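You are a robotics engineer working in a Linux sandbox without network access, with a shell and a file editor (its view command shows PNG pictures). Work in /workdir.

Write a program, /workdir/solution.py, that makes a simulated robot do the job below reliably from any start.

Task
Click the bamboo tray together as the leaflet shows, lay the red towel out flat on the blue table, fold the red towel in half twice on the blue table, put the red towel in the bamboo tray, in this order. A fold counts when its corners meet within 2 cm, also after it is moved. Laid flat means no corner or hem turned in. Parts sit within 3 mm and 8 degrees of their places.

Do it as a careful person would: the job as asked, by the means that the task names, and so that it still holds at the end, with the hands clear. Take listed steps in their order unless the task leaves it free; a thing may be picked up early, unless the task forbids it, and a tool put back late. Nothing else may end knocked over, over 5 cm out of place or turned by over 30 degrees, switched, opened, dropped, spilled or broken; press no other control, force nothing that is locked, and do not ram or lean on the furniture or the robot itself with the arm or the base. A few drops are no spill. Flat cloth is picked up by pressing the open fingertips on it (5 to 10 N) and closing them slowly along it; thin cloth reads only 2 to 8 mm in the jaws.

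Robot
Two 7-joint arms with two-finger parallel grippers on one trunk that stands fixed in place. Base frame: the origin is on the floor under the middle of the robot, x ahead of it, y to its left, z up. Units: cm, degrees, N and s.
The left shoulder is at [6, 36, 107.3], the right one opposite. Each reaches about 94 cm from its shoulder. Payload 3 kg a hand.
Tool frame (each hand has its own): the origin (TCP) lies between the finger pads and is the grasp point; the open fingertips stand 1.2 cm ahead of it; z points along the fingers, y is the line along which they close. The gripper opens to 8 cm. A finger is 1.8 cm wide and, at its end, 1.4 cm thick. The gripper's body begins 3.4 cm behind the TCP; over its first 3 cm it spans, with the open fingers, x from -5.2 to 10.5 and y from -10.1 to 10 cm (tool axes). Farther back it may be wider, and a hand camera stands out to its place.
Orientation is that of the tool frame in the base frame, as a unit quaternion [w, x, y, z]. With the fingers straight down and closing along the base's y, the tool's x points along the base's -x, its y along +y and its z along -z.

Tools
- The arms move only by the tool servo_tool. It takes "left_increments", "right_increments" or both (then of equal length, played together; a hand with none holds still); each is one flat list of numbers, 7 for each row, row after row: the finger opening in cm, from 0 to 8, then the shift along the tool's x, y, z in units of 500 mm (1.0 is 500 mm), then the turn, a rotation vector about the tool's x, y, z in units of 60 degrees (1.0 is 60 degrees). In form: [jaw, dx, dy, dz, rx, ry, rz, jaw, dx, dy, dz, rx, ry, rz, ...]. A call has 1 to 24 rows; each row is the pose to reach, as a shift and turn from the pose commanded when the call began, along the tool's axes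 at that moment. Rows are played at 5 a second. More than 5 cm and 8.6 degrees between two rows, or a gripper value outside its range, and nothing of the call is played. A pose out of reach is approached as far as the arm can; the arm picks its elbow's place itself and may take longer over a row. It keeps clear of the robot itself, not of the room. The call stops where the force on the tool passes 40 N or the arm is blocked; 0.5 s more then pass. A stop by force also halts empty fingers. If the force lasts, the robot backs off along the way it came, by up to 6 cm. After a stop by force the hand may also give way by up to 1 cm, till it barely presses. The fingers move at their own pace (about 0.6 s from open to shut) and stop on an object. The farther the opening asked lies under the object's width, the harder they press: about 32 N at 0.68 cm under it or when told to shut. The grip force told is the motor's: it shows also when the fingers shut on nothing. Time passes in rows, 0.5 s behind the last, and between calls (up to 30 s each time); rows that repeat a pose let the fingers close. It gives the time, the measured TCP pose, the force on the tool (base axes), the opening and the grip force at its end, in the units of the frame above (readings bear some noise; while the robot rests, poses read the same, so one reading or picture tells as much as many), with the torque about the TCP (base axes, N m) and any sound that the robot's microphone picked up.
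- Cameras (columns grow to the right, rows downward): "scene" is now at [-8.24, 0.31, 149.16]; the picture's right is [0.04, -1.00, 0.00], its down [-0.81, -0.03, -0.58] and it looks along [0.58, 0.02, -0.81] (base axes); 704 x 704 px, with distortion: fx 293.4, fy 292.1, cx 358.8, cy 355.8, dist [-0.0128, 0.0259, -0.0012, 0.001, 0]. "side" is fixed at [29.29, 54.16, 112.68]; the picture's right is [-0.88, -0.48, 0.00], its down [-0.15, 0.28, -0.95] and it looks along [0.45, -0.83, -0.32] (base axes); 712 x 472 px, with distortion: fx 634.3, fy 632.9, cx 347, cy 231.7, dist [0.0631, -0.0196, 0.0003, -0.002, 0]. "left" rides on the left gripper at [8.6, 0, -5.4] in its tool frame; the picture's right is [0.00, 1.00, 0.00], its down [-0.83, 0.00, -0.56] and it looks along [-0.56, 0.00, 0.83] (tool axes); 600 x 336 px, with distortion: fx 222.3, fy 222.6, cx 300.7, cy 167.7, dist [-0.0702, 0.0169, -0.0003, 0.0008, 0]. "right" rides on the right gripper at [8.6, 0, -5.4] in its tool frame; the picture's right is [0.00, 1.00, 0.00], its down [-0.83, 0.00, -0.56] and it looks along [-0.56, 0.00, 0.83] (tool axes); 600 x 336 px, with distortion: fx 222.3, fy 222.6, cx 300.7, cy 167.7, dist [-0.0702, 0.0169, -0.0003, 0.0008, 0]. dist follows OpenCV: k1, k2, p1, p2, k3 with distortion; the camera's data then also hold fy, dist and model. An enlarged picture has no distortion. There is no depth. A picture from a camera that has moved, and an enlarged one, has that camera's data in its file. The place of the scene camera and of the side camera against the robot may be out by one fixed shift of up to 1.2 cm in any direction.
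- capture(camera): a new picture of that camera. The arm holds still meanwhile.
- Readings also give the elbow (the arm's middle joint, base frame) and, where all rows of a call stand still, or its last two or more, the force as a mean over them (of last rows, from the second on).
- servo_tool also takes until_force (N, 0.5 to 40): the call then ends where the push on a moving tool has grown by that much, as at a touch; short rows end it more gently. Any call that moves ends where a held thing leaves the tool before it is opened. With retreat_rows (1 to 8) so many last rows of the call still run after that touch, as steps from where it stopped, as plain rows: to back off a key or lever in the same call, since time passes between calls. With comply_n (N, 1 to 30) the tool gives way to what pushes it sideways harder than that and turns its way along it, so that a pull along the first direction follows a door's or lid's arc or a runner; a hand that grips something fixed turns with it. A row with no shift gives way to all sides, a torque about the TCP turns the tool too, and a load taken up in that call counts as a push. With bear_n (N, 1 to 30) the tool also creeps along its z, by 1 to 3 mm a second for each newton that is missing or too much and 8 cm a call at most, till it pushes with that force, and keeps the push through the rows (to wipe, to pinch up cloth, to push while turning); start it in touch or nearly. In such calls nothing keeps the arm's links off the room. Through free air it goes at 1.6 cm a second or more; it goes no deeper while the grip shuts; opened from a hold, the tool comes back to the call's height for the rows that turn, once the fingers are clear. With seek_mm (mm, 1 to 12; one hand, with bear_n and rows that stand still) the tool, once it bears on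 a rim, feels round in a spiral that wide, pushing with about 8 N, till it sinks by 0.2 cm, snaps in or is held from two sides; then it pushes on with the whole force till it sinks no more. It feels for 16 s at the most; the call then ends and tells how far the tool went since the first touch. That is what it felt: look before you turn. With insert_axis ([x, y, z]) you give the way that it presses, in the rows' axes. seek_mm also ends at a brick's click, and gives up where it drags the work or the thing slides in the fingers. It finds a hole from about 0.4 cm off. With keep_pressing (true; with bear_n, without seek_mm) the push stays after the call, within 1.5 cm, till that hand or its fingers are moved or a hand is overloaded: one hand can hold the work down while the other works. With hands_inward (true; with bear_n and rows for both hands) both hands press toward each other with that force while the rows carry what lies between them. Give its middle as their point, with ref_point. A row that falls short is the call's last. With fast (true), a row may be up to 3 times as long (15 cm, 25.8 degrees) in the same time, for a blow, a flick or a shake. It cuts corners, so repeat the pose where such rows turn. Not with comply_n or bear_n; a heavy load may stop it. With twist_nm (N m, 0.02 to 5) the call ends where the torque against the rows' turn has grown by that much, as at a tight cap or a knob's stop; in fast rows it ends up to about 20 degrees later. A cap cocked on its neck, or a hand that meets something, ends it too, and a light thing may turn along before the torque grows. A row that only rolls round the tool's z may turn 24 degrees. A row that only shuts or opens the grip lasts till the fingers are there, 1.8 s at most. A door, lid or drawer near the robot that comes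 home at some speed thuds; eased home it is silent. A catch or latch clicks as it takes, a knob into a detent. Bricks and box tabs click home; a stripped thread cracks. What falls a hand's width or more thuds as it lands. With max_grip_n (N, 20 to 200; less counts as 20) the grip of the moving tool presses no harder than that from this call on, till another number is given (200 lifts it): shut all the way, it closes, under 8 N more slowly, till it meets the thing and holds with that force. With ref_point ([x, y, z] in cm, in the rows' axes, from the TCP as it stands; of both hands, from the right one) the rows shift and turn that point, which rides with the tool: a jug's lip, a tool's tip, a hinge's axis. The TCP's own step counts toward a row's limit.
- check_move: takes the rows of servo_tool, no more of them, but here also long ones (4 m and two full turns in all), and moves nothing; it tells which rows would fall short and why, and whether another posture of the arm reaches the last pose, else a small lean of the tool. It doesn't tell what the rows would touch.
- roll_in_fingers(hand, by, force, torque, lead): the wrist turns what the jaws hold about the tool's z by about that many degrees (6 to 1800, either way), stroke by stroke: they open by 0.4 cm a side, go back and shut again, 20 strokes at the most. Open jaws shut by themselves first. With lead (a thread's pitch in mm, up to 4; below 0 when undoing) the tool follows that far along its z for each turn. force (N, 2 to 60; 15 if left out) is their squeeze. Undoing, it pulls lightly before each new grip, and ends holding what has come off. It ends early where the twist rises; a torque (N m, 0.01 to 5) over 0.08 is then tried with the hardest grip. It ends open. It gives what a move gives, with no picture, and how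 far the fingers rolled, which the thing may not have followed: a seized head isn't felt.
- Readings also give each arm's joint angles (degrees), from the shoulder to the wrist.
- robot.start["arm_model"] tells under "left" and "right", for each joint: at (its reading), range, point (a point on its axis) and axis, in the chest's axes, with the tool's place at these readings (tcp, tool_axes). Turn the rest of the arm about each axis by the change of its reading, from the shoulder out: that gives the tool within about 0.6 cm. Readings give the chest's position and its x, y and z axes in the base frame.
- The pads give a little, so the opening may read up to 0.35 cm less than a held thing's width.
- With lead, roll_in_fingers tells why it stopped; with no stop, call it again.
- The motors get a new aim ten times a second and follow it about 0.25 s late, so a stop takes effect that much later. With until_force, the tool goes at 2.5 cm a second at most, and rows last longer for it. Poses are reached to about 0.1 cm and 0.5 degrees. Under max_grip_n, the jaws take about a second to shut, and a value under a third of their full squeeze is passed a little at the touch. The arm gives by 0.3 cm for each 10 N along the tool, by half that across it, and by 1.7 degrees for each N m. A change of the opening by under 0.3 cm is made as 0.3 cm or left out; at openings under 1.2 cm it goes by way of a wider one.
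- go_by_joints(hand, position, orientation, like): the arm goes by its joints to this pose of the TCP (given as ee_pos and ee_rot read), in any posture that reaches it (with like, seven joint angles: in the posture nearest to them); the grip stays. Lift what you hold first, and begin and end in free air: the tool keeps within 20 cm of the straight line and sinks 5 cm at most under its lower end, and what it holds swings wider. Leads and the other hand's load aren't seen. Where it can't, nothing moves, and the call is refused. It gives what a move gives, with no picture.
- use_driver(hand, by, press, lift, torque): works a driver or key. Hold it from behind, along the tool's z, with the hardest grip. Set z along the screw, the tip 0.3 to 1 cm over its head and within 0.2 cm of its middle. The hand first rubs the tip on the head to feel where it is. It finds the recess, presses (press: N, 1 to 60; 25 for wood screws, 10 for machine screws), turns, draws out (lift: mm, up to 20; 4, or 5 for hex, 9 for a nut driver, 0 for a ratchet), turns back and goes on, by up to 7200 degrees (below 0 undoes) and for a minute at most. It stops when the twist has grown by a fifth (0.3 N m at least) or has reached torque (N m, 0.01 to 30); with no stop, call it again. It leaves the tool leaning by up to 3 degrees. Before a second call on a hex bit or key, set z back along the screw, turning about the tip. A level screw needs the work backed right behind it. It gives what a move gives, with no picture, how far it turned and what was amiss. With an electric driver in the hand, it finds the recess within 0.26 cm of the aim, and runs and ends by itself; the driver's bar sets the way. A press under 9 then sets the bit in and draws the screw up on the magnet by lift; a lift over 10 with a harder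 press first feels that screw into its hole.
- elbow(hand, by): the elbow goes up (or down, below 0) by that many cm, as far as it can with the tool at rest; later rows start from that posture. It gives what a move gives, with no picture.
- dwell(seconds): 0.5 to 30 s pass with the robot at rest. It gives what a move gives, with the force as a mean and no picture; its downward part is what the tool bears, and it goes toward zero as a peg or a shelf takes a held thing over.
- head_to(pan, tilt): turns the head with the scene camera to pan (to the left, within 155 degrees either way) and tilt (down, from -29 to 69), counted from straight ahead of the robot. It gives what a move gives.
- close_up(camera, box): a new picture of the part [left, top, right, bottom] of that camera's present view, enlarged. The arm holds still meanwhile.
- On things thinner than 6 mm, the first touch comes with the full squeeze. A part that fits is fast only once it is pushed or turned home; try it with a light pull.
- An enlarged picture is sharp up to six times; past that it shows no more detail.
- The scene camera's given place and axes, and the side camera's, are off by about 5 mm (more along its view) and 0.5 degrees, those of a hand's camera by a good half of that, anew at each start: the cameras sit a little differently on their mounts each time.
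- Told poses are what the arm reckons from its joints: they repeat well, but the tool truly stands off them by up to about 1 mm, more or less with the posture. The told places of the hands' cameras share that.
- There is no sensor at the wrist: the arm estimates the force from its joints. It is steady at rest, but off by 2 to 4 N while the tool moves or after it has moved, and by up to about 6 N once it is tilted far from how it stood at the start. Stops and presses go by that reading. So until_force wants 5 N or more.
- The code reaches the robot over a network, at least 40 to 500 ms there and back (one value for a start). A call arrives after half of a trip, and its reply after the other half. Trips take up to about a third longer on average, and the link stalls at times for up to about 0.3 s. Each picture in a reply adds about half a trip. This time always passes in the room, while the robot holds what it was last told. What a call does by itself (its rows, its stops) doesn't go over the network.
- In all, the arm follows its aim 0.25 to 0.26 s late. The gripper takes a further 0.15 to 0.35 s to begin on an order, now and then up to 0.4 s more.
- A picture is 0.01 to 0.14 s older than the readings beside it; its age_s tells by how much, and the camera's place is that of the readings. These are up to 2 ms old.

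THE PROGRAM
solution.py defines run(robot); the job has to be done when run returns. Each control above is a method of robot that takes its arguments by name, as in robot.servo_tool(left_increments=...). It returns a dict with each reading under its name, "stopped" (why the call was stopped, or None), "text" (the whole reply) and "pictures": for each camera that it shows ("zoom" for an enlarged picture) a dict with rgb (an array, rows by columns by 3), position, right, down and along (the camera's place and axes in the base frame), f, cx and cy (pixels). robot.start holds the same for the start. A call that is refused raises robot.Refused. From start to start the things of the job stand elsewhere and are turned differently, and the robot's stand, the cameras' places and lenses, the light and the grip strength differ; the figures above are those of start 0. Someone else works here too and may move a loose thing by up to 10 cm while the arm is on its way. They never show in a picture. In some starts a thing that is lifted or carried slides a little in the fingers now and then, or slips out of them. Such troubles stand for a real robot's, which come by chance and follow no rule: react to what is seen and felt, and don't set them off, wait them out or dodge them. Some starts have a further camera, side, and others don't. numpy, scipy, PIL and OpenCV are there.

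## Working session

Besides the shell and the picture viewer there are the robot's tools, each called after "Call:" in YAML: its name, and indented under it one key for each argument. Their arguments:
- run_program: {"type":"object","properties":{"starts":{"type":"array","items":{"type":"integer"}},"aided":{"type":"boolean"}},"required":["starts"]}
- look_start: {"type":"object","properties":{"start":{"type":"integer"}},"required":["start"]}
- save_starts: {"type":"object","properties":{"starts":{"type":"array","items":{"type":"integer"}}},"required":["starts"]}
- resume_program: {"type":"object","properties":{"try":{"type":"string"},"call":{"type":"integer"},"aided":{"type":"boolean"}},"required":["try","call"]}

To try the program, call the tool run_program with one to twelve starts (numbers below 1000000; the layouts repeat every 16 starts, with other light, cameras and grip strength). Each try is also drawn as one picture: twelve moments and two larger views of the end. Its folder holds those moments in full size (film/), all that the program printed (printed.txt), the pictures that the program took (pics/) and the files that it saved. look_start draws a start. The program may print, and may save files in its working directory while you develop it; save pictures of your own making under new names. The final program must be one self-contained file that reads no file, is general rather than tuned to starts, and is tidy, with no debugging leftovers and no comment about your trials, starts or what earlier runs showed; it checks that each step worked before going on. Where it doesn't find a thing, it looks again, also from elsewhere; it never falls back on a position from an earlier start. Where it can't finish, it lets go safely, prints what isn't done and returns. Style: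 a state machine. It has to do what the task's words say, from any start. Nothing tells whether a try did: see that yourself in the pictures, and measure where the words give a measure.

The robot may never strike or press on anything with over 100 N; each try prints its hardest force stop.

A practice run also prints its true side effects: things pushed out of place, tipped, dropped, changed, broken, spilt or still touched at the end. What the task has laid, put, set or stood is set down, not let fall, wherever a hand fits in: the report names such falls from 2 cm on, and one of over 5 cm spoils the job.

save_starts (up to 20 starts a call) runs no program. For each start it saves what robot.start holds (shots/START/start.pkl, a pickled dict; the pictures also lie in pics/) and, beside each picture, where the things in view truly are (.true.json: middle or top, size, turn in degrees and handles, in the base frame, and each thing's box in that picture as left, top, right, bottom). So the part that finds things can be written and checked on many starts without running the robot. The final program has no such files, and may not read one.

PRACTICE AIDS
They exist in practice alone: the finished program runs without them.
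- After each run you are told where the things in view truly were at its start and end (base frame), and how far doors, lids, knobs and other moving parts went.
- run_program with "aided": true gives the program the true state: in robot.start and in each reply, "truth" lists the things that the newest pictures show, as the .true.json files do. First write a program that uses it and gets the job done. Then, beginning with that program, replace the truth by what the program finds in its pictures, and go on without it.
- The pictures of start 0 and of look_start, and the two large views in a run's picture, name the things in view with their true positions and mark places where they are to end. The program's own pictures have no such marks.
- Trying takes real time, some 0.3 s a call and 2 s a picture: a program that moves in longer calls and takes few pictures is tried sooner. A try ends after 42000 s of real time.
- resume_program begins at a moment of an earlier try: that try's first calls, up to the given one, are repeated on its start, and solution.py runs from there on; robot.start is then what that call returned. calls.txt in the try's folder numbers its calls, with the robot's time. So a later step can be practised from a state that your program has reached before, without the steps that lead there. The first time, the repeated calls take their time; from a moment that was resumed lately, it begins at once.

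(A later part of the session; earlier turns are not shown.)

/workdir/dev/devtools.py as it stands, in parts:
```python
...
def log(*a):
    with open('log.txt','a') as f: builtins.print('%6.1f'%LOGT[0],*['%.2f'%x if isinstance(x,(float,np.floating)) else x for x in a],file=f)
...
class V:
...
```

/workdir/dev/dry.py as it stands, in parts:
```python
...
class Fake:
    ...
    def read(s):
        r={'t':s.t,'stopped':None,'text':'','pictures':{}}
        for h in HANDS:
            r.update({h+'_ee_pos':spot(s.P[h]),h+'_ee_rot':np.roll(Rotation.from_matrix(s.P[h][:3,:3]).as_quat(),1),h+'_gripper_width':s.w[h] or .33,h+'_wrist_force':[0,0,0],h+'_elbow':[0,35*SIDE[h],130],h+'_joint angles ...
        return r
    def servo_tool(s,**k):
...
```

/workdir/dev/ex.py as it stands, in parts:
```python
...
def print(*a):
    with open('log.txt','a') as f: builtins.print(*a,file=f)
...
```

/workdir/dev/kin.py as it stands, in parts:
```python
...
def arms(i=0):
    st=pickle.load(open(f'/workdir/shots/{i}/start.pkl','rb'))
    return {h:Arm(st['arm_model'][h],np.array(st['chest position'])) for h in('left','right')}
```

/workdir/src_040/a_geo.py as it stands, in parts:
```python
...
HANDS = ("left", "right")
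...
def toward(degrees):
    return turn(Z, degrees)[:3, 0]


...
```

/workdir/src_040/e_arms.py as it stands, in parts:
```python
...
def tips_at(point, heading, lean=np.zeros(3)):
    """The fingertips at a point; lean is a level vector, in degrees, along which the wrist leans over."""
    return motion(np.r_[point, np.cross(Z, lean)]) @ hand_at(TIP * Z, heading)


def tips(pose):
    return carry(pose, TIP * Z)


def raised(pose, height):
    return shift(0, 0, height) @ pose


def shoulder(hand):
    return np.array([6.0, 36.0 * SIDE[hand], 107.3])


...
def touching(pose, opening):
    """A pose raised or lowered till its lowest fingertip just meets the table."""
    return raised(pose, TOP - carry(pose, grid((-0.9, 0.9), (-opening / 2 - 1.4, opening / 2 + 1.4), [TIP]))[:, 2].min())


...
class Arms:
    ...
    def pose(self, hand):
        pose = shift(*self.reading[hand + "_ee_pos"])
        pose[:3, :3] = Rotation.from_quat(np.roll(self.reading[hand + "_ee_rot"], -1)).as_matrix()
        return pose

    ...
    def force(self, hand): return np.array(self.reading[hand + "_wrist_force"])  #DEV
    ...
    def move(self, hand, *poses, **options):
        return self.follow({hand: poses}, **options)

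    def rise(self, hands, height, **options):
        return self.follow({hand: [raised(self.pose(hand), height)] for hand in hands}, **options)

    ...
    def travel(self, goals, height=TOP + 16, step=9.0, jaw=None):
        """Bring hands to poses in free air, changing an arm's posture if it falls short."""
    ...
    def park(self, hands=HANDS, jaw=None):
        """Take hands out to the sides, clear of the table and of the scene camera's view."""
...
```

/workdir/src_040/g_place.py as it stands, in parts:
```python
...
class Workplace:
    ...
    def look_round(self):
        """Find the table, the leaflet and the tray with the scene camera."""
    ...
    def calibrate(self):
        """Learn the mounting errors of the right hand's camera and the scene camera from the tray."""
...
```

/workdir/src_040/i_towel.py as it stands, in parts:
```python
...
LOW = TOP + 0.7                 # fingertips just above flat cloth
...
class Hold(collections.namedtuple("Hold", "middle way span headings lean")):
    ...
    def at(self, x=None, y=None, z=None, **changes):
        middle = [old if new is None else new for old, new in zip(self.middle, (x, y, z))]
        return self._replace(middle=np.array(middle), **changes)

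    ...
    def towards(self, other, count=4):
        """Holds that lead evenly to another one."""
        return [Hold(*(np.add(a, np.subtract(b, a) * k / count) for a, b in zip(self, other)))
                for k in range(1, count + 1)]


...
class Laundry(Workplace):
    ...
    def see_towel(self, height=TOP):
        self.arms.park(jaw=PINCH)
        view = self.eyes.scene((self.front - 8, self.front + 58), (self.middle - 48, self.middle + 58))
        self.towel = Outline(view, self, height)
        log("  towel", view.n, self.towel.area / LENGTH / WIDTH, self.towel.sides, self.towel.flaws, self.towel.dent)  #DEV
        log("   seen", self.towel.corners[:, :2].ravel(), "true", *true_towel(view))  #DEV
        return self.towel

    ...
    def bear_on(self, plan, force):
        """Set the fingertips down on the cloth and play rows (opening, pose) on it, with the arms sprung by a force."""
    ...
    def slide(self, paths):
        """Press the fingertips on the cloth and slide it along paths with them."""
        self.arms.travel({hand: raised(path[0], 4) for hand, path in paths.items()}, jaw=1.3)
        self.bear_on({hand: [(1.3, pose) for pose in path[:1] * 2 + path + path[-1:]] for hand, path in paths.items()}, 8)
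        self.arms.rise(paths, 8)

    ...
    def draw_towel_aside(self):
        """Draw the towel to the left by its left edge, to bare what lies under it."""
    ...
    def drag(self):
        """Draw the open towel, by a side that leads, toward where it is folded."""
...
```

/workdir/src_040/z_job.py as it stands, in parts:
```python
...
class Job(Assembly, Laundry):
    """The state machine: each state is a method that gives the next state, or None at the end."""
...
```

View /workdir/runs/040_start392/film.png

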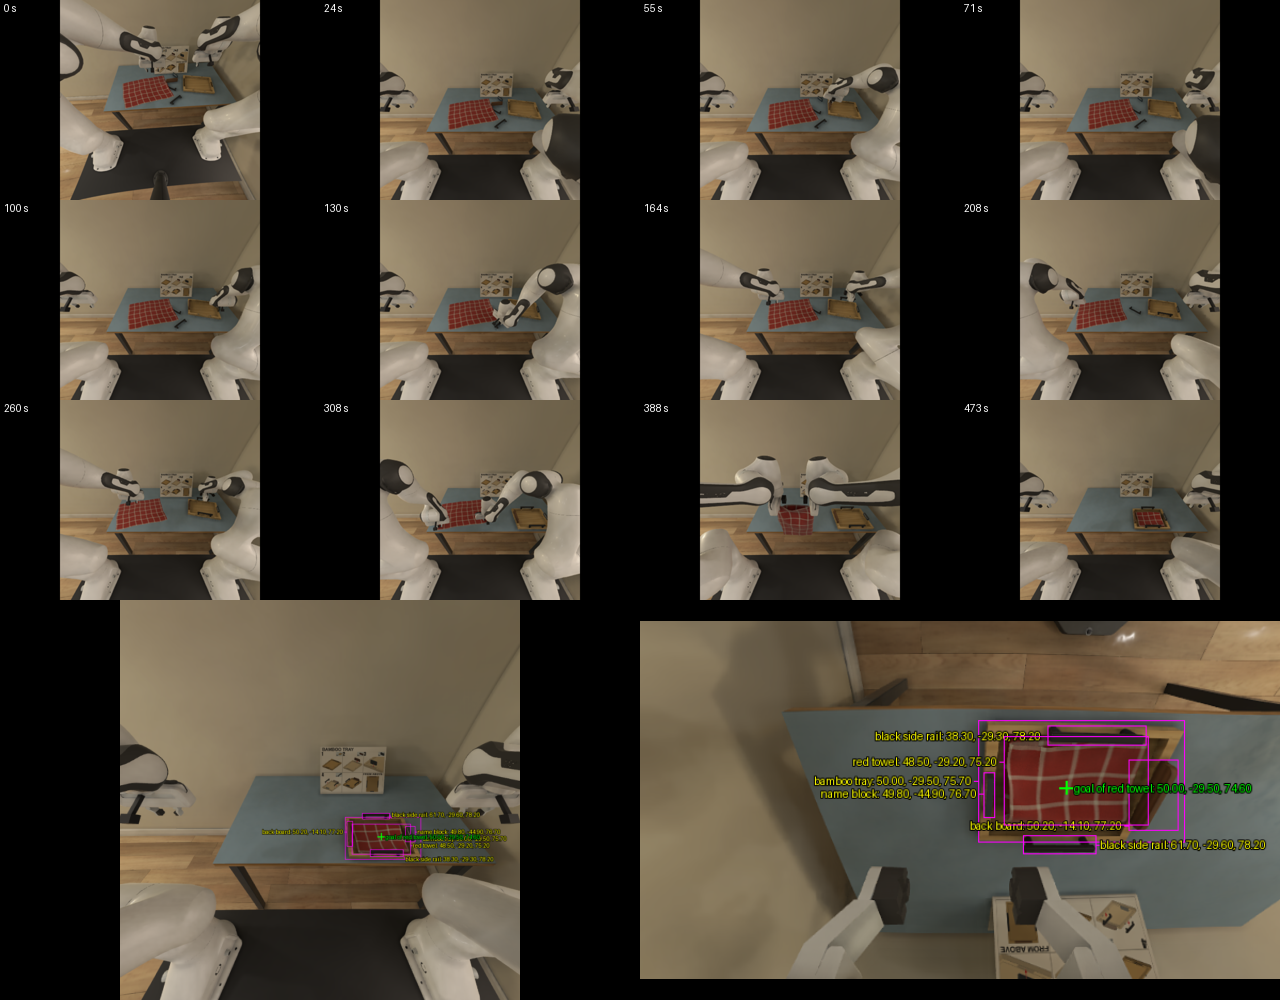

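```bash
cd /workdir/dev && cat > x2.py <<'E'
def run(robot):
    job=Job(robot); arms=job.arms
    def q(): return [np.round(arms.reading[h+'_joint angles']).astype(int).tolist() for h in HANDS]
    orig=arms.play
    def play(plan,**o):
        t=arms.reading['t']; r=orig(plan,**o)
        if V.loud: log('      play',len(list(plan.values())[0]),'rows',round(arms.reading['t']-t,1),'s',[(tips(arms.pose(h)),arms.force(h)) for h in plan],q(),(arms.reading['stopped'] or '')[:90])
        return r
    arms.play=play; V.loud=False
    try:
        job.look_round(); job.calibrate(); job.draw_towel_aside()
        job.see_towel(); V.loud=True
        log('=== real drag')
        tug=job.tug
        def spy(a,b): log('tug',a,b); V.a,V.b=a,b; tug(a,b)
        job.tug=spy; job.drag(); job.see_towel()
        a,b=V.a,V.b
        log('=== back'); tug(b,a); job.see_towel()
        log('=== lean 0'); a0,b0=a.at(z=LOW,lean=0*X),b.at(z=LOW,lean=0*X); tug(a0,b0); tug(b0,a0); arms.park()
        log('=== left only'); job.slide({'left':[s.pose('left') for s in [a0,*a0.towards(b0,12)]]}); arms.park()
        log('=== left only, single rows')
        path=[s.pose('left') for s in [a0,*a0.towards(b0,12)]]
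        arms.travel({'left':raised(path[0],4)},jaw=1.3)
        for h in (1,.6,.3,0,-.2): arms.move('left',raised(touching(path[0],1.3),h))
        for p in path: arms.move('left',raised(touching(p,1.3),-.1))
        arms.rise(['left'],8)
    except Exception as e: log(traceback.format_exc()[-700:])
E
python3 build.py x2.py
```

```text
(no output)
```

Call:
run_program:
  starts: [392,376,296]
  aided: true

```text
start 392: the program ran to its end; ended at 113 s after 73 calls; force stops 16, the hardest at 97 N; side effects: none; picture: runs/042_start392/film.png
truly, at the start (base frame, cm): bamboo tray middle [63.9, -47.9, 75.7], turned -11.0 degrees; back board middle [70.4, -18.9, 76.6], turned -84.0 degrees; name block middle [79.3, -24.4, 76.1], turned 34.0 degrees; black side rail middle [43.3, -19.7, 74.8], turned 38.0 degrees; black side rail middle [61.4, -16.2, 74.8], turned 142.0 degrees; red towel middle [60.0, 10.6, 74.1], its own corners [[48.7, -18.4, 74.1], [82.8, -10.1, 74.1], [71.3, 38.5, 74.1], [36.8, 30.2, 74.1]], 100% lying open; blue table top [71.5, -15.0, 74.0], turned -90.0 degrees; bamboo tray top [63.9, -47.9, 74.6], turned -11.0 degrees
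truly, at the end (base frame, cm): bamboo tray middle [63.9, -47.9, 75.7], turned -11.0 degrees; back board middle [70.4, -18.9, 76.6], turned -84.0 degrees; name block middle [79.3, -24.4, 76.1], turned 34.0 degrees; black side rail middle [43.3, -19.7, 74.8], turned 38.0 degrees; black side rail middle [61.4, -16.2, 74.8], turned 142.0 degrees; red towel middle [57.2, 17.7, 74.1], its own corners [[42.5, -9.6, 74.1], [77.7, -5.3, 74.1], [71.3, 44.3, 74.1], [36.6, 39.2, 74.1]], 100% lying open; blue table top [71.5, -15.0, 74.0], turned -90.0 degrees; bamboo tray top [63.9, -47.9, 74.6], turned -11.0 degrees

start 376: the program ran to its end; ended at 139 s after 73 calls; force stops 10, the hardest at 106 N; side effects: none; picture: runs/042_start376/film.png
truly, at the start (base frame, cm): bamboo tray middle [63.9, -48.0, 75.7], turned -11.0 degrees; back board middle [70.4, -19.0, 76.6], turned -84.0 degrees; name block middle [79.3, -24.4, 76.1], turned 34.0 degrees; black side rail middle [43.3, -19.8, 74.8], turned 38.0 degrees; black side rail middle [61.4, -16.3, 74.8], turned 142.0 degrees; red towel middle [60.0, 10.5, 74.1], its own corners [[48.7, -18.4, 74.1], [82.8, -10.2, 74.1], [71.3, 38.5, 74.1], [36.9, 30.1, 74.1]], 100% lying open; blue table top [71.5, -15.0, 74.0], turned -90.0 degrees; bamboo tray top [63.9, -48.0, 74.6], turned -11.0 degrees; leaflet middle [95.4, -20.0, 87.3], turned -90.0 degrees
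truly, at the end (base frame, cm): bamboo tray middle [63.9, -48.0, 75.7], turned -11.0 degrees; back board middle [70.4, -19.0, 76.6], turned -84.0 degrees; name block middle [79.3, -24.4, 76.1], turned 34.0 degrees; black side rail middle [43.3, -19.8, 74.8], turned 38.0 degrees; black side rail middle [61.3, -16.4, 74.8], turned 143.0 degrees; red towel middle [55.1, 16.9, 74.3], its own corners [[44.4, -8.7, 74.1], [69.9, -8.0, 74.1], [70.8, 41.8, 74.1], [35.3, 39.3, 74.1]], 91% lying open; blue table top [71.5, -15.0, 74.0], turned -90.0 degrees; bamboo tray top [63.9, -48.0, 74.6], turned -11.0 degrees

start 296: the program ran to its end; ended at 115 s after 73 calls; force stops 16, the hardest at 100 N; side effects: none; picture: runs/042_start296/film.png
truly, at the start (base frame, cm): bamboo tray middle [63.9, -47.9, 75.7], turned -11.0 degrees; back board middle [70.4, -18.9, 76.6], turned -84.0 degrees; name block middle [79.3, -24.4, 76.1], turned 34.0 degrees; black side rail middle [43.3, -19.7, 74.8], turned 38.0 degrees; black side rail middle [61.4, -16.2, 74.8], turned 142.0 degrees; red towel middle [60.0, 10.6, 74.1], its own corners [[48.7, -18.4, 74.1], [82.8, -10.1, 74.1], [71.3, 38.5, 74.1], [36.8, 30.2, 74.1]], 100% lying open; blue table top [71.5, -15.0, 74.0], turned -90.0 degrees; bamboo tray top [63.9, -47.9, 74.6], turned -11.0 degrees; leaflet middle [95.4, -20.0, 87.3], turned -90.0 degrees
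truly, at the end (base frame, cm): bamboo tray middle [63.9, -47.9, 75.7], turned -11.0 degrees; back board middle [70.4, -18.9, 76.6], turned -84.0 degrees; name block middle [79.3, -24.4, 76.1], turned 34.0 degrees; black side rail middle [43.3, -19.7, 74.8], turned 38.0 degrees; black side rail middle [61.4, -16.2, 74.8], turned 142.0 degrees; red towel middle [59.5, 21.4, 74.1], its own corners [[47.6, -7.0, 74.1], [82.3, 0.8, 74.1], [70.6, 49.4, 74.1], [36.4, 40.3, 74.1]], 100% lying open; blue table top [71.5, -15.0, 74.0], turned -90.0 degrees; bamboo tray top [63.9, -47.9, 74.6], turned -11.0 degrees
```

```bash
cd /workdir && for s in 376; do sed -n '/=== real drag/,$p' runs/042_start$s/log.txt | grep -v "^.\{6\}      !" | sed 's/array//g; s/np.float64//g; s/the force on the tool passed its limit//; s/(the readings.*//' | cut -c1-260; done
```

```text
  45.9 === real drag
  45.9    option -1.20 Hold([45.56 18.36 74.85] way 103 span 44.5 (90, 90) lean [10.  2. -0. -0.])
  45.9 tug Hold([45.56 18.36 74.85] way 103 span 44.5 (90, 90) lean [10.  2. -0. -0.]) Hold([40.47 13.83 74.85] way 90 span 45.0 (90, 90) lean [10. -0. -0.  0.])
  52.5       play 10 rows 6.60 s [(([40.73, 40.16, 78.87]), ([ 0.7, -0.5,  1.3])), (([50.56, -3.27, 78.97]), ([-3. , -0.5,  0.7]))] [[1, 9, -7, 158, 5, 24, 2], [9, 31, 26, 125, -27, 29, 42]] 
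  55.6       play 6 rows 3.10 s [(([40.71, 40.08, 74.34]), ([-1.1,  1.7,  3.1])), (([50.58, -3.32, 74.2 ]), ([-1.8,  0.7,  6.6]))] [[-1, 18, -4, 156, 9, 16, -1], [12, 37, 21, 123, -31, 25, 45]] 
  55.6     down [((0.18), (3.1)), ((0.2), (6.6))] 
  58.7       play 16 rows 3.10 s [(([40.53, 37.89, 74.3 ]), ([-1.5, -0.1, 32.1])), (([44.37, -6.61, 74.24]), ([-2.3, -1.1,  0. ]))] [[2, 18, -3, 156, 6, 16, -3], [13, 30, 19, 136, -32, 18, 55]] stopped in row 12 (left hand):  at 56 N (the reading
  58.7     bore [(([40.53, 37.89, 74.3 ]), (32.1), 1.3), (([44.37, -6.61, 74.24]), (0.0), 1.28)]
  59.8       play 2 rows 1.10 s [(([40.58, 37.93, 82.23]), ([-0.5, -0.6,  0.4])), (([44.37, -6.69, 82.1 ]), ([-2.5, -2. ,  1.3]))] [[3, 2, -6, 159, 1, 30, 1], [5, 18, 30, 140, -20, 26, 46]] 
  62.6       play 10 rows 2.80 s [(([ 34.96,  50.01, 106.84]), ([ 1.3, -0.1,  0.5])), (([ 35.11, -49.95, 106.97]), ([-2.7,  0.9,  1. ]))] [[-8, -44, -16, 155, -12, 68, -15], [-22, -42, -3, 155, -2, 67, -24]] 
  62.6   towel 9 1.02 [48.69 35.67 48.98 35.2 ] [5.   0.19 1.25 4.62] 0.94
  62.6    seen [37.41 39.   41.66 -9.5  77.16 -6.   72.41 42.75] true [41.5, -10.0, 74.1, 76.7, -6.5, 74.1, 72.0, 43.2, 74.1, 36.7, 39.6, 74.1] 74.20 1.00
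  62.6 === back
  66.4       play 10 rows 3.80 s [(([40.61, 36.43, 78.82]), ([0.2, 0.4, 1.2])), (([40.68, -8.75, 78.7 ]), ([-2.4, -1.3,  1.6]))] [[5, 8, -6, 158, 2, 23, -2], [5, 19, 28, 146, -30, 19, 61]] 
  69.6       play 6 rows 3.20 s [(([40.57, 36.31, 74.31]), ([0.1, 0. , 3.9])), (([40.38, -8.65, 74.16]), ([-1.4, -0.2,  4.8]))] [[4, 18, -4, 156, 4, 16, -3], [13, 27, 18, 144, -39, 13, 68]] 
  69.6     down [((0.15), (3.9)), ((0.16), (4.8))] 
  71.3       play 16 rows 1.70 s [(([40.6 , 36.35, 74.35]), ([0.9, 1.3, 1.5])), (([40.61, -8.52, 74.21]), ([-1.1, -0.5,  2.4]))] [[4, 18, -4, 156, 4, 16, -3], [12, 27, 19, 143, -38, 14, 66]] stopped in row 5 (left hand):  at 48 N 
  71.3     bore [(([40.6 , 36.35, 74.35]), (1.5), 1.31), (([40.61, -8.52, 74.21]), (2.4), 1.28)]
  72.4       play 2 rows 1.10 s [(([40.69, 36.33, 82.2 ]), ([0.7, 1.3, 1. ])), (([40.72, -8.52, 82.11]), ([-1.8, -1.3,  1.4]))] [[6, 1, -6, 159, 0, 30, 0], [-1, 13, 36, 148, -20, 22, 52]] 
  75.2       play 10 rows 2.80 s [(([ 34.97,  50.06, 106.87]), ([ 0.6, -1. , -0.1])), (([ 34.87, -49.94, 106.97]), ([-2.2,  1.9,  1.7]))] [[-7, -44, -17, 155, -13, 68, -15], [-24, -43, -2, 155, -2, 67, -24]] 
  75.2   towel 10 1.02 [48.46 35.4  49.5  35.01] [5.06 1.5  0.44 2.19] 0.84
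  75.2    seen [37.41 39.   41.91 -9.25 77.16 -6.   72.16 43.25] true [41.7, -9.8, 74.1, 76.7, -6.5, 74.1, 72.0, 43.2, 74.1, 36.7, 39.6, 74.1] 74.20 1.00
  75.2 === lean 0
  78.8       play 10 rows 3.60 s [(([40.58, 39.95, 78.72]), ([0.6, 0. , 2.4])), (([50.65, -3.3 , 78.72]), ([-1.4,  1.9,  1. ]))] [[2, 8, -6, 164, 8, 8, 0], [11, 31, 24, 125, -26, 29, 41]] 
  81.8       play 6 rows 3.00 s [(([40.79, 40.  , 74.17]), ([-2.2,  0.6, 16.7])), (([50.51, -3.33, 74.2 ]), ([-3.3, -1. ,  2.3]))] [[-4, 19, 0, 161, 12, -1, -3], [14, 37, 19, 123, -29, 25, 44]] 
  81.8     down [((0.17), (16.7)), ((0.2), (2.3))] 
  85.1       play 16 rows 3.30 s [(([40.5 , 37.62, 74.24]), ([ 1.7, -0.3,  1. ])), (([43.66, -7.1 , 74.18]), ([-4.1, -1.9,  9.8]))] [[-3, 19, 2, 162, 9, 0, -6], [17, 29, 16, 138, -29, 16, 55]] stopped in row 13 (left hand):  at 60 N (the reading
  85.1     bore [(([40.5 , 37.62, 74.24]), (1.0), 1.31), (([43.66, -7.1 , 74.18]), (9.8), 1.28)]
  87.0       play 2 rows 1.90 s [(([40.51, 37.63, 82.11]), ([-0.4, -0.7,  0.8])), (([43.78, -7.09, 82.15]), ([-1.5, -0.9, -0.4]))] [[4, -1, -7, 166, 1, 15, 0], [8, 16, 27, 142, -17, 25, 46]] 
  89.3       play 7 rows 2.30 s [(([40.54, 36.36, 78.68]), ([0.6, 1.7, 0.3])), (([40.35, -8.64, 78.74]), ([-1.8,  0.1,  1.6]))] [[5, 8, -4, 165, 4, 8, -4], [10, 18, 24, 147, -24, 18, 56]] 
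  92.3       play 6 rows 3.00 s [(([40.59, 36.29, 74.19]), ([ 0.7, -0.1,  4.4])), (([40.47, -8.64, 74.16]), ([-2.4, -1. ,  4. ]))] [[1, 19, 0, 162, 7, -1, -6], [18, 26, 15, 144, -32, 12, 62]] 
  92.3     down [((0.19), (4.4)), ((0.16), (4.0))] 
  96.3       play 16 rows 4.00 s [(([40.66, 40.02, 74.18]), ([0.8, 0.2, 4.6])), (([50.55, -3.34, 74.16]), ([-3.2, -0.8,  6.6]))] [[-4, 19, 0, 161, 11, 0, -2], [14, 37, 20, 123, -30, 25, 44]] 
  96.3     bore [(([40.66, 40.02, 74.18]), (4.6), 1.3), (([50.55, -3.34, 74.16]), (6.6), 1.28)]
  97.6       play 2 rows 1.30 s [(([40.61, 40.09, 81.93]), ([ 1.3, -0.1,  0.6])), (([50.43, -3.43, 81.94]), ([-1.8, -2.1,  1.7]))] [[4, 0, -10, 165, 1, 15, 6], [7, 27, 28, 126, -24, 32, 40]] 
 100.4       play 10 rows 2.80 s [(([ 34.97,  50.03, 106.82]), ([ 0.9, -0.5, -1.3])), (([ 35.  , -50.03, 106.65]), ([-1.6,  0.1,  1.4]))] [[-5, -44, -18, 155, -14, 68, -13], [-25, -42, 0, 156, 0, 66, -26]] 
 100.4 === left only
 102.5       play 7 rows 2.10 s [(([40.49, 39.93, 78.75]), ([0.5, 0.6, 0.9]))] [[4, 8, -8, 164, 9, 9, 0], [-25, -42, 0, 156, 0, 66, -26]] 
 105.6       play 6 rows 3.10 s [(([40.75, 40.08, 74.16]), ([-1.1,  0.6, 12. ]))] [[-3, 19, 0, 161, 15, 0, -5], [-25, -42, 0, 156, 0, 66, -26]] 
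 105.6     down [((0.16), (12.0))] 
 107.3       play 16 rows 1.70 s [(([40.58, 39.92, 74.17]), ([0.5, 0.2, 2.1]))] [[-4, 19, 1, 161, 15, 0, -5], [-25, -42, 0, 156, 0, 66, -26]] stopped in row 5 (left hand):  at 58 N 
 107.3     bore [(([40.58, 39.92, 74.17]), (2.1), 1.31)]
 108.5       play 2 rows 1.20 s [(([40.58, 39.96, 82.07]), ([ 1.6, -1. ,  1. ]))] [[8, 0, -14, 165, 0, 15, 6], [-25, -42, 0, 156, 0, 66, -26]] 
 110.7       play 7 rows 2.20 s [(([ 34.88,  50.02, 106.8 ]), ([0. , 0.6, 2. ]))] [[-3, -45, -21, 155, -15, 69, -12], [-25, -42, 0, 156, 0, 66, -26]] 
 110.7 === left only, single rows
 112.8       play 7 rows 2.10 s [(([40.53, 40.1 , 78.71]), ([0.5, 1.2, 1. ]))] [[7, 8, -11, 164, 11, 8, -2], [-25, -42, -1, 156, 0, 66, -26]] 
 113.8       play 1 rows 1.00 s [(([40.77, 40.09, 75.04]), ([-0.3,  0.3,  0.7]))] [[0, 17, -2, 161, 19, 2, -8], [-25, -42, -1, 156, 0, 66, -26]] 
 114.8       play 1 rows 1.00 s [(([40.51, 40.04, 74.54]), ([-0.1,  2. ,  1.3]))] [[-1, 18, 0, 161, 19, 0, -8], [-25, -42, -1, 156, 0, 66, -26]] 
 116.5       play 1 rows 1.70 s [(([40.5 , 40.05, 74.34]), ([-0.3,  0.9,  0.6]))] [[-2, 19, 0, 161, 19, 0, -8], [-25, -42, -1, 156, 0, 66, -26]] 
 117.4       play 1 rows 0.90 s [(([40.69, 40.04, 74.16]), ([-3.8, -0.8, 13. ]))] [[-1, 19, -1, 160, 19, 1, -8], [-25, -42, 0, 156, 0, 66, -26]] 
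 118.6       play 1 rows 1.20 s [(([40.68, 40.04, 74.18]), ([-1.4, -0.8,  3.4]))] [[-2, 19, 0, 161, 19, 0, -8], [-25, -42, 0, 156, 0, 66, -26]] stopped in row 1 (left hand):  at 64 N 
 119.5       play 1 rows 0.90 s [(([40.69, 40.12, 74.16]), ([-0.4, -0.2, 14.2]))] [[-3, 19, 1, 161, 19, 0, -8], [-25, -42, -1, 156, 0, 66, -26]] 
 121.0       play 1 rows 1.50 s [(([40.67, 39.81, 74.16]), ([-1.1,  4.2, 17.3]))] [[-2, 19, 1, 161, 19, 0, -9], [-25, -42, -1, 156, 0, 66, -26]] 
 122.4       play 1 rows 1.40 s [(([40.66, 39.5 , 74.15]), ([-0.9,  1.7, 14.4]))] [[-2, 19, 1, 161, 18, 0, -9], [-25, -42, 0, 156, 0, 66, -26]] 
 123.7       play 1 rows 1.30 s [(([40.63, 39.49, 74.26]), ([ 1.8, -0.3,  2.7]))] [[-2, 19, 1, 161, 18, 0, -9], [-25, -42, 0, 156, 0, 66, -26]] stopped in row 1 (left hand):  at 49 N 
 124.7       play 1 rows 1.00 s [(([40.64, 38.94, 74.16]), ([1. , 1.2, 7.7]))] [[-2, 19, 1, 161, 18, 0, -10], [-25, -42, 0, 156, 0, 66, -26]] 
 126.2       play 1 rows 1.50 s [(([40.61, 38.67, 74.17]), ([ 1.2,  0.2, 17.2]))] [[-1, 19, 1, 161, 17, -1, -10], [-25, -42, -1, 156, 0, 66, -26]] 
 128.4       play 1 rows 2.20 s [(([40.51, 38.26, 74.21]), ([0.2, 1. , 1.9]))] [[1, 19, 0, 161, 17, 0, -10], [-25, -42, -1, 156, 0, 66, -26]] stopped in row 1 (left hand):  at 83 N 
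 129.6       play 1 rows 1.20 s [(([40.63, 38.04, 74.19]), ([1.3, 1.4, 2.5]))] [[1, 19, 0, 161, 17, 0, -10], [-25, -42, -1, 156, 0, 66, -26]] stopped in row 1 (left hand):  at 67 N 
 130.6       play 1 rows 1.00 s [(([40.65, 37.77, 74.2 ]), ([0.7, 0.8, 5.2]))] [[2, 19, -1, 161, 16, 0, -10], [-25, -42, -1, 156, 0, 66, -26]] 
 132.5       play 1 rows 1.90 s [(([40.62, 37.35, 74.16]), ([-0.3,  3.8, 12.5]))] [[1, 19, 1, 161, 16, 0, -11], [-25, -42, -1, 156, 0, 66, -26]] 
 134.0       play 1 rows 1.50 s [(([40.59, 37.15, 74.2 ]), ([-1.1, -0.2,  1.7]))] [[3, 19, 0, 162, 16, 0, -11], [-25, -42, -1, 156, 0, 66, -26]] stopped in row 1 (left hand):  at 106 N (the reading
 135.0       play 1 rows 1.00 s [(([40.52, 36.71, 74.2 ]), ([ 1.7, -0.3,  3.7]))] [[2, 19, 1, 162, 15, -1, -12], [-25, -42, -1, 156, 0, 66, -26]] 
 137.4       play 1 rows 2.40 s [(([40.58, 36.36, 74.2 ]), ([ 1.1, -0.2,  3.4]))] [[4, 19, 0, 162, 15, -1, -12], [-25, -42, -1, 156, 0, 66, -26]] stopped in row 1 (left hand):  at 80 N 
 138.5       play 2 rows 1.10 s [(([40.65, 36.35, 82.15]), ([-0.3,  0.8,  0.4]))] [[16, -1, -17, 166, -2, 14, 1], [-25, -42, -1, 156, 0, 66, -26]] 
```

```bash
cd /workdir && for s in 392; do sed -n '/=== real drag/,$p' runs/042_start$s/log.txt | grep -E "===|play|tug" | sed 's/array//g; s/np.float64//g; s/the force on the tool passed its limit//; s/(the readings.*//' | cut -c1-250; done
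```

```text
  38.4 === real drag
  38.4 tug Hold([44.83 18.35 74.85] way 103 span 44.4 (90, 90) lean [10.  2. -0. -0.]) Hold([40.24 13.69 74.85] way 90 span 44.9 (90, 90) lean [10. -0. -0.  0.])
  44.0       play 10 rows 5.60 s [(([39.94, 40.02, 78.82]), ([ 0. , -0.2,  0.3])), (([49.64, -3.19, 78.95]), ([-0.4, -0.5, -0.3]))] [[5, 8, -11, 159, 7, 23, 0], [9, 30, 26, 126, -27, 29, 43]] 
  47.0       play 6 rows 3.00 s [(([40.01, 40.1 , 74.34]), ([-0.6, -1.4,  3.8])), (([49.68, -3.36, 74.2 ]), ([-1.7, -1.5,  5.8]))] [[3, 18, -7, 156, 13, 16, -4], [12, 36, 21, 124, -31, 24, 46]] 
  48.0       play 16 rows 1.00 s [(([40.1 , 40.06, 74.37]), ([ 0.4, -0.6,  0.8])), (([49.67, -3.34, 74.24]), ([-1. , -0.1,  0.6]))] [[3, 18, -7, 156, 13, 16, -4], [11, 37, 22, 124, -32, 25, 46]] stopped in row 2 (left hand):  at 61 N 
  48.9       play 2 rows 0.90 s [(([40.09, 40.11, 82.22]), ([ 0.5, -0.5, -0.1])), (([49.73, -3.38, 82.13]), ([ 0.8,  0.5, -1.1]))] [[6, 1, -13, 159, 2, 30, 4], [6, 26, 30, 127, -24, 32, 40]] 
  51.5       play 10 rows 2.60 s [(([ 34.93,  50.  , 106.92]), ([-0.4,  0.3, -0.1])), (([ 34.79, -49.86, 106.94]), ([-1.2,  1.3,  0. ]))] [[-4, -45, -20, 155, -15, 69, -12], [-26, -43, 0, 156, 0, 67, -26]] 
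  51.5 === back
  54.6       play 10 rows 3.10 s [(([40.41, 36.2 , 78.83]), ([-0.9, -0.4,  0.3])), (([40.36, -8.87, 78.82]), ([ 0.1,  0.5, -0.4]))] [[11, 8, -10, 158, 4, 23, -3], [-1, 20, 33, 146, -35, 20, 64]] 
  58.1       play 6 rows 3.50 s [(([40.35, 36.21, 74.36]), ([ 0.7, -1.2,  1. ])), (([40.11, -8.81, 74.05]), ([-0.2,  1.1,  0.7]))] [[9, 18, -7, 156, 8, 16, -7], [8, 28, 22, 143, -45, 15, 72]] stopped in row 6 (left hand): the force on the tool change
  59.6       play 16 rows 1.50 s [(([40.32, 36.3 , 74.3 ]), ([ 1. , -0.6,  4.2])), (([40.61, -8.47, 74.05]), ([ 0.3, -0.2, -0.4]))] [[8, 18, -6, 156, 9, 16, -7], [7, 29, 23, 142, -44, 16, 71]] stopped in row 5 (right hand):  at 72 N (the reading
  60.6       play 2 rows 1.00 s [(([40.36, 36.32, 82.22]), ([ 0.2, -0.5, -0.7])), (([40.61, -8.53, 82.02]), ([-0.3,  0.7, -0.6]))] [[11, 1, -11, 160, 0, 29, -1], [-6, 15, 41, 148, -25, 23, 56]] 
  63.2       play 10 rows 2.60 s [(([ 34.95,  49.97, 106.8 ]), ([ 0.5, -1.1,  0.3])), (([ 34.97, -50.06, 106.75]), ([-1.1,  0.6, -0.8]))] [[-4, -45, -20, 155, -15, 69, -12], [-28, -42, 2, 156, 1, 67, -27]] 
  63.2 === lean 0
  66.3       play 10 rows 3.10 s [(([40.03, 40.05, 78.77]), ([-0.3, -0.4,  0.4])), (([49.55, -3.28, 78.7 ]), ([ 0.2, -0.5,  0.2]))] [[6, 7, -10, 165, 10, 8, -1], [6, 31, 28, 126, -30, 29, 45]] 
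  69.1       play 6 rows 2.80 s [(([40.01, 40.08, 74.2 ]), ([-0.5, -1. ,  4.2])), (([49.68, -3.29, 74.21]), ([-0.8,  0.3,  4.6]))] [[-3, 19, 1, 162, 16, -1, -6], [10, 37, 24, 124, -34, 25, 48]] 
  71.7       play 16 rows 2.60 s [(([40.17, 38.18, 74.18]), ([-0.8, -0.5,  7. ])), (([45.03, -6.12, 74.26]), ([-0.1, -0.1,  1.2]))] [[0, 19, 0, 162, 14, 0, -8], [12, 31, 20, 134, -35, 19, 57]] stopped in row 11 (left hand):  at 59 N (the reading
  73.5       play 2 rows 1.80 s [(([40.3 , 38.1 , 82.14]), ([ 0.4, -0.3,  0.1])), (([45.17, -6.15, 82.2 ]), ([-1.1,  0.6,  0. ]))] [[11, -1, -14, 166, -1, 15, 3], [3, 19, 31, 138, -23, 27, 48]] 
  76.2       play 7 rows 2.70 s [(([40.22, 36.24, 78.74]), ([0.1, 0.5, 0.4])), (([40.1 , -8.79, 78.66]), ([ 0.3, -0.2, -0.6]))] [[12, 7, -10, 165, 10, 8, -8], [5, 19, 28, 147, -29, 18, 59]] 
  79.0       play 6 rows 2.80 s [(([40.3 , 36.16, 74.18]), ([-2.1, -0.7, 10.3])), (([40.2 , -8.74, 74.03]), ([-1. ,  0.3,  1.8]))] [[3, 19, 1, 162, 16, -1, -13], [14, 27, 18, 144, -37, 13, 67]] 
  80.0       play 16 rows 1.00 s [(([40.3 , 36.13, 74.19]), ([-0.6, -0.2,  4. ])), (([40.2 , -8.74, 74.05]), ([-0.8,  0.4,  0.7]))] [[4, 19, 0, 162, 16, 0, -13], [14, 27, 18, 144, -37, 13, 67]] stopped in row 3 (left hand):  at 46 N 
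  81.7       play 2 rows 1.70 s [(([40.35, 36.18, 82.14]), ([-0.3,  0.1, -0.3])), (([40.2 , -8.75, 82.03]), ([-0.1,  1.2, -0.4]))] [[17, -1, -17, 166, -1, 15, 0], [1, 13, 34, 148, -19, 22, 53]] 
  85.0       play 10 rows 3.30 s [(([ 34.95,  49.94, 106.75]), ([-0.1,  0.3,  0.3])), (([ 34.89, -50.08, 106.65]), ([-0.5,  0.6, -1.3]))] [[0, -46, -22, 155, -17, 69, -10], [-21, -43, -5, 156, -3, 67, -23]] 
  85.0 === left only
  87.1       play 7 rows 2.10 s [(([40.07, 39.89, 78.83]), ([-0.1, -0.3,  0. ]))] [[11, 7, -14, 165, 14, 8, -4], [-21, -43, -5, 156, -3, 67, -23]] 
  90.4       play 6 rows 3.30 s [(([39.96, 40.08, 74.19]), ([-0.5, -0.8,  3.9]))] [[-2, 19, 1, 162, 25, 0, -13], [-21, -43, -5, 156, -3, 67, -23]] stopped in row 6 (left hand): the force on the tool changed by as much as was asked; the c
  91.7       play 16 rows 1.30 s [(([40.02, 39.98, 74.18]), ([ 1.2, -0.2,  0.9]))] [[-2, 19, 1, 162, 25, -1, -13], [-21, -43, -5, 156, -3, 67, -23]] stopped in row 4 (left hand):  at 72 N 
  92.6       play 2 rows 0.90 s [(([40.09, 40.02, 82.1 ]), ([-0.4, -0.1, -0.5]))] [[20, -1, -27, 166, -3, 15, 8], [-21, -42, -5, 156, -3, 67, -23]] 
  94.6       play 7 rows 2.00 s [(([ 34.87,  50.12, 106.8 ]), ([ 0.1, -0.6, -0.7]))] [[5, -48, -27, 155, -21, 71, -7], [-21, -43, -5, 156, -3, 67, -23]] 
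  94.6 === left only, single rows
  96.6       play 7 rows 2.00 s [(([40.09, 40.04, 78.67]), ([-0.3, -0.6,  0.1]))] [[18, 8, -19, 164, 20, 8, -9], [-21, -43, -5, 156, -3, 67, -23]] 
  97.3       play 1 rows 0.70 s [(([39.97, 39.99, 74.97]), ([-0.9, -0.2,  0.7]))] [[4, 17, -3, 162, 28, 1, -15], [-21, -43, -5, 156, -3, 67, -23]] 
  98.1       play 1 rows 0.80 s [(([40.08, 40.05, 74.69]), ([-0.3,  0.3,  0.6]))] [[1, 18, -1, 161, 29, 1, -16], [-21, -43, -5, 156, -3, 67, -23]] 
  98.8       play 1 rows 0.70 s [(([39.92, 40.04, 74.31]), ([0.7, 0.1, 0.8]))] [[-1, 19, 2, 162, 30, -1, -17], [-21, -43, -5, 156, -3, 67, -23]] 
  99.6       play 1 rows 0.80 s [(([40.04, 40.07, 74.22]), ([-0.9, -0.2,  3. ]))] [[0, 19, 1, 161, 29, 0, -17], [-21, -43, -5, 156, -3, 67, -23]] 
 100.4       play 1 rows 0.80 s [(([40.05, 40.09, 74.19]), ([0.6, 0.5, 1.8]))] [[0, 19, 1, 161, 29, 0, -17], [-21, -43, -5, 156, -3, 67, -23]] stopped in row 1 (left hand):  at 71 N 
 101.6       play 1 rows 1.20 s [(([40.13, 40.07, 74.22]), ([0.9, 0.4, 2.4]))] [[0, 19, 1, 161, 29, 0, -17], [-21, -43, -5, 156, -3, 67, -23]] stopped in row 1 (left hand):  at 54 N 
 102.3       play 1 rows 0.70 s [(([40.09, 39.87, 74.17]), ([-6.3,  1.8, 29.9]))] [[-1, 19, 2, 161, 29, -1, -18], [-21, -43, -5, 156, -3, 67, -23]] 
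 102.9       play 1 rows 0.60 s [(([40.08, 39.77, 74.25]), ([1.1, 0.5, 0.6]))] [[-1, 19, 1, 161, 29, 0, -17], [-21, -43, -5, 156, -3, 67, -23]] stopped in row 1 (left hand):  at 78 N 
 104.1       play 1 rows 1.20 s [(([40.04, 39.21, 74.22]), ([0.1, 0.4, 3.3]))] [[-1, 19, 2, 161, 28, -1, -18], [-21, -43, -5, 156, -3, 67, -23]] stopped in row 1 (left hand):  at 95 N 
 104.8       play 1 rows 0.70 s [(([40.08, 39.21, 74.22]), ([-0.8, -0.5,  2.1]))] [[-1, 19, 2, 161, 28, -1, -18], [-21, -43, -5, 156, -3, 67, -23]] stopped in row 1 (left hand):  at 58 N 
 106.0       play 1 rows 1.20 s [(([40.17, 38.61, 74.31]), ([1.9, 0.5, 0.8]))] [[2, 19, 0, 161, 28, 0, -18], [-21, -43, -5, 156, -3, 67, -23]] stopped in row 1 (left hand):  at 73 N 
 107.3       play 1 rows 1.30 s [(([40.1 , 38.24, 74.21]), ([-0.6, -0.7,  3.6]))] [[3, 19, 0, 161, 27, 0, -18], [-21, -43, -5, 156, -3, 67, -23]] stopped in row 1 (left hand):  at 94 N 
 107.9       play 1 rows 0.60 s [(([40.11, 38.26, 74.22]), ([-1.1, -0.8,  2.1]))] [[3, 19, 0, 161, 27, 0, -18], [-21, -43, -5, 156, -3, 67, -23]] stopped in row 1 (left hand):  at 58 N 
 108.6       play 1 rows 0.70 s [(([40.27, 37.64, 74.18]), ([-0.1,  1.4,  9.9]))] [[4, 19, 0, 161, 27, 0, -19], [-21, -43, -5, 156, -3, 67, -23]] 
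 109.5       play 1 rows 0.90 s [(([40.22, 37.45, 74.17]), ([-2.4, -0.7,  5.2]))] [[4, 19, 0, 161, 27, 0, -19], [-21, -43, -5, 156, -3, 67, -23]] stopped in row 1 (left hand):  at 97 N 
 110.5       play 1 rows 1.00 s [(([40.34, 36.95, 74.18]), ([ 0.5, -0.6,  2. ]))] [[4, 19, 0, 161, 26, 0, -19], [-21, -43, -5, 156, -3, 67, -23]] stopped in row 1 (left hand):  at 76 N 
 111.2       play 1 rows 0.70 s [(([40.3 , 36.97, 74.21]), ([ 0.7, -0.9,  0.5]))] [[4, 19, 0, 161, 26, 0, -19], [-21, -43, -5, 156, -3, 67, -23]] stopped in row 1 (left hand):  at 50 N 
 111.9       play 1 rows 0.70 s [(([40.4 , 36.28, 74.17]), ([-2.8,  4. , 20.8]))] [[6, 19, 0, 161, 25, 0, -19], [-21, -43, -5, 156, -3, 67, -23]] 
 112.9       play 2 rows 1.00 s [(([40.44, 36.19, 81.81]), ([ 0.4, -0.4,  0.5]))] [[26, 0, -26, 166, -1, 14, 0], [-21, -42, -5, 156, -3, 67, -23]] 
```

```bash
cd /workdir && cat > dev/b1.py <<'E'
import re,glob,numpy as np,collections
rows=[]
for f in sorted(glob.glob('/workdir/runs/03[2-9]_*/log.txt')+glob.glob('/workdir/runs/040_*/log.txt')):
    st='';L=open(f).read().split('\n')
    for i,l in enumerate(L):
        m=re.match(r'\s*[\d.]+ == (\w+)',l)
        if m: st=m.group(1)
        if ' bore [' in l:
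            it=re.findall(r'array\(\[([^\]]*)\]\), np.float64\(([-\d.]+)\), ([\d.]+)',l)
            if len(it)!=2: continue
            for k,(p,F,w) in enumerate(it):
                p=np.array([float(x) for x in p.split(',')]); r=np.hypot(p[0]-6,p[1]-(36,-36)[k])
                stop='its limit' in L[i-1]
                rows.append((st,k,r,float(F),float(w),stop,f.split('/')[3],p))
for kind,sel in (('slide',lambda r:1.0<r[4]<1.5),('pinch',lambda r:r[4]<1.0)):
    print(kind)
    for lo,hi in ((0,34),(34,36),(36,38),(38,40),(40,42),(42,45),(45,50),(50,60),(60,70),(70,99)):
        F=np.array([r[3] for r in rows if sel(r) and lo<=r[2]<hi and not r[5]]); n=sum(r[5] for r in rows if sel(r) and lo<=r[2]<hi)
        if len(F): print('  r',lo,hi,'n',len(F),'mean %.1f sd %.1f min %.1f max %.1f'%(F.mean(),F.std(),F.min(),F.max()),'stops',n)
for r in rows:
    if r[5] or r[3]>19: print(r)
E
python3 dev/b1.py
```

```text
slide
  r 36 38 n 28 mean 6.5 sd 3.6 min 1.6 max 21.7 stops 1
  r 38 40 n 43 mean 6.6 sd 2.5 min 1.6 max 13.4 stops 2
  r 40 42 n 103 mean 5.9 sd 1.7 min 1.3 max 10.4 stops 0
  r 42 45 n 131 mean 5.9 sd 2.0 min 0.7 max 12.3 stops 1
  r 45 50 n 65 mean 6.2 sd 2.5 min 2.3 max 16.6 stops 0
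  r 50 60 n 66 mean 5.0 sd 1.9 min -2.1 max 8.6 stops 6
  r 60 70 n 16 mean 5.2 sd 1.7 min 3.1 max 9.7 stops 0
  r 70 99 n 35 mean 4.0 sd 1.8 min 0.2 max 7.7 stops 0
pinch
  r 38 40 n 1 mean 8.5 sd 0.0 min 8.5 max 8.5 stops 0
  r 40 42 n 6 mean 13.8 sd 8.2 min 3.6 max 29.9 stops 0
  r 42 45 n 9 mean 13.9 sd 6.9 min 7.8 max 28.7 stops 1
  r 45 50 n 26 mean 7.8 sd 2.2 min 3.2 max 12.0 stops 1
  r 50 60 n 83 mean 8.2 sd 1.7 min 4.6 max 13.5 stops 1
  r 60 70 n 141 mean 7.8 sd 1.9 min 2.7 max 15.8 stops 0
  r 70 99 n 91 mean 6.5 sd 1.6 min 2.3 max 11.9 stops 0
('draw_to_edge', 0, np.float64(38.20526796136889), 2.5, 1.27, True, '032_start289', array([33.12,  9.09, 74.47]))
('draw_to_edge', 1, np.float64(37.33794986337627), 11.3, 1.33, True, '032_start289', array([ 33.33, -10.56,  74.36]))
('spread', 0, np.float64(42.52032925554552), 2.6, 2.28, True, '032_start289', array([37.3 ,  7.22, 74.37]))
('spread', 1, np.float64(37.062332630313485), 2.4, 2.28, True, '032_start289', array([ 37.19, -15.98,  74.31]))
('spread', 0, np.float64(40.08106036521489), 1.5, 4.48, True, '032_start292', array([40.17, 15.05, 74.47]))
('spread', 1, np.float64(77.02651621357414), -0.1, 4.5, True, '032_start292', array([66.09, 12.19, 74.63]))
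('spread', 0, np.float64(53.88179377118026), 9.4, 1.52, True, '032_start293', array([59.14, 27.09, 74.25]))
('spread', 1, np.float64(59.42153481693317), 10.2, 0.46, True, '032_start293', array([58.02, -7.28, 74.29]))
('spread', 0, np.float64(42.42889699249793), 20.7, 0.29, False, '032_start294', array([48.08, 30.57, 74.18]))
('drag', 0, np.float64(34.251891918549546), 0.9, 1.32, True, '032_start296', array([40.15, 38.64, 74.29]))
('drag', 1, np.float64(50.24484849215888), 5.9, 1.32, True, '032_start296', array([46.02, -5.62, 74.21]))
('smooth', 0, np.float64(39.06944074337384), 1.3, 1.23, True, '032_start297', array([44.86, 40.04, 74.06]))
('smooth', 1, np.float64(50.12453391304501), -0.1, 1.29, True, '032_start297', array([46.4 , -6.33, 74.28]))
('draw_to_edge', 1, np.float64(37.61085481612988), 21.7, 1.23, False, '033_start305', array([33.1 , -9.92, 74.35]))
('spread', 0, np.float64(41.11815778947301), 4.6, 3.19, True, '033_start310', array([46.9 , 31.77, 74.27]))
('spread', 1, np.float64(48.62500282776342), 2.3, 2.5, True, '033_start310', array([46.95, -9.78, 74.29]))
('spread', 0, np.float64(42.40950954679858), 2.5, 0.29, True, '035_start326', array([47.29, 26.32, 74.32]))
('spread', 1, np.float64(48.56518300181726), 1.5, 0.22, True, '035_start326', array([ 47.57, -10.89,  74.31]))
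('spread', 1, np.float64(44.19900111993482), 28.7, 0.19, False, '035_start326', array([ 42.66, -11.31,  74.32]))
('draw_to_edge', 0, np.float64(55.95941565098764), 0.1, 1.3, True, '035_start329', array([57.71, 14.61, 74.19]))
('draw_to_edge', 1, np.float64(55.83587108660525), 1.7, 1.27, True, '035_start329', array([ 57.63, -14.74,  74.04]))
('spread', 0, np.float64(41.50074818602672), 29.9, 0.41, False, '035_start330', array([47.4 , 38.89, 74.18]))
('spread', 0, np.float64(44.97791680369379), 19.4, 0.41, False, '035_start333', array([43.97, 11.89, 74.35]))
('spread', 0, np.float64(41.06672132030995), 1.2, 2.16, True, '035_start345', array([47.  , 33.66, 74.24]))
('spread', 1, np.float64(50.645617776862), 1.7, 3.51, True, '035_start345', array([49.19, -9.55, 74.25]))
('drag', 0, np.float64(34.82524515348026), 3.5, 1.31, True, '039_start376', array([40.56, 40.29, 74.21]))
('drag', 1, np.float64(55.184487856643194), 0.5, 1.31, True, '039_start376', array([50.46, -3.31, 74.23]))
('drag', 0, np.float64(34.55333413724354), 5.4, 1.31, True, '039_start376', array([40.55, 36.48, 74.19]))
('drag', 1, np.float64(44.04019300593493), 1.5, 1.31, True, '039_start376', array([40.55, -8.69, 74.27]))
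('drag', 0, np.float64(34.24386806422429), 0.1, 1.32, True, '040_start392', array([40.12, 38.91, 74.38]))
('drag', 1, np.float64(52.64441090942134), 2.5, 1.32, True, '040_start392', array([48.24, -4.58, 74.22]))
```

```bash
cd /workdir/dev && cat > x2.py <<'E'
def run(robot):
    job=Job(robot); arms=job.arms
    try:
        arms.park(jaw=1.3)
        for r,F,op in ((43,12,4.5),(39.5,8,1.3)):
          for lean in (20,-20,10,-10,0):
            p=shoulder('left')*[1,1,0]+r*toward(-22)+LOW*Z
            pose=tips_at(p,90,lean*Y)
            arms.travel({'left':raised(pose,3)},jaw=op)
            job.bear_on({'left':[(op,pose)]*3},F)
            Fs=[arms.force('left')[2]]
            for k in range(6):
                if arms.reading['stopped'] or Fs[-1]>22: break
                arms.reading=robot.capture(camera='left') if 0 else robot.servo_tool(right_increments=[1.3,0,0,0,0,0,0])
                Fs.append(arms.force('left')[2])
            log('--- r',r,'lean',lean,np.array(Fs),'sd',np.std(Fs),np.round(arms.reading['left_joint angles']).astype(int).tolist(),arms.reading['stopped'] or '')
            arms.rise(['left'],4)
    except Exception as e: log(traceback.format_exc()[-700:])
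E
python3 build.py x2.py
```

```text
(no output)
```

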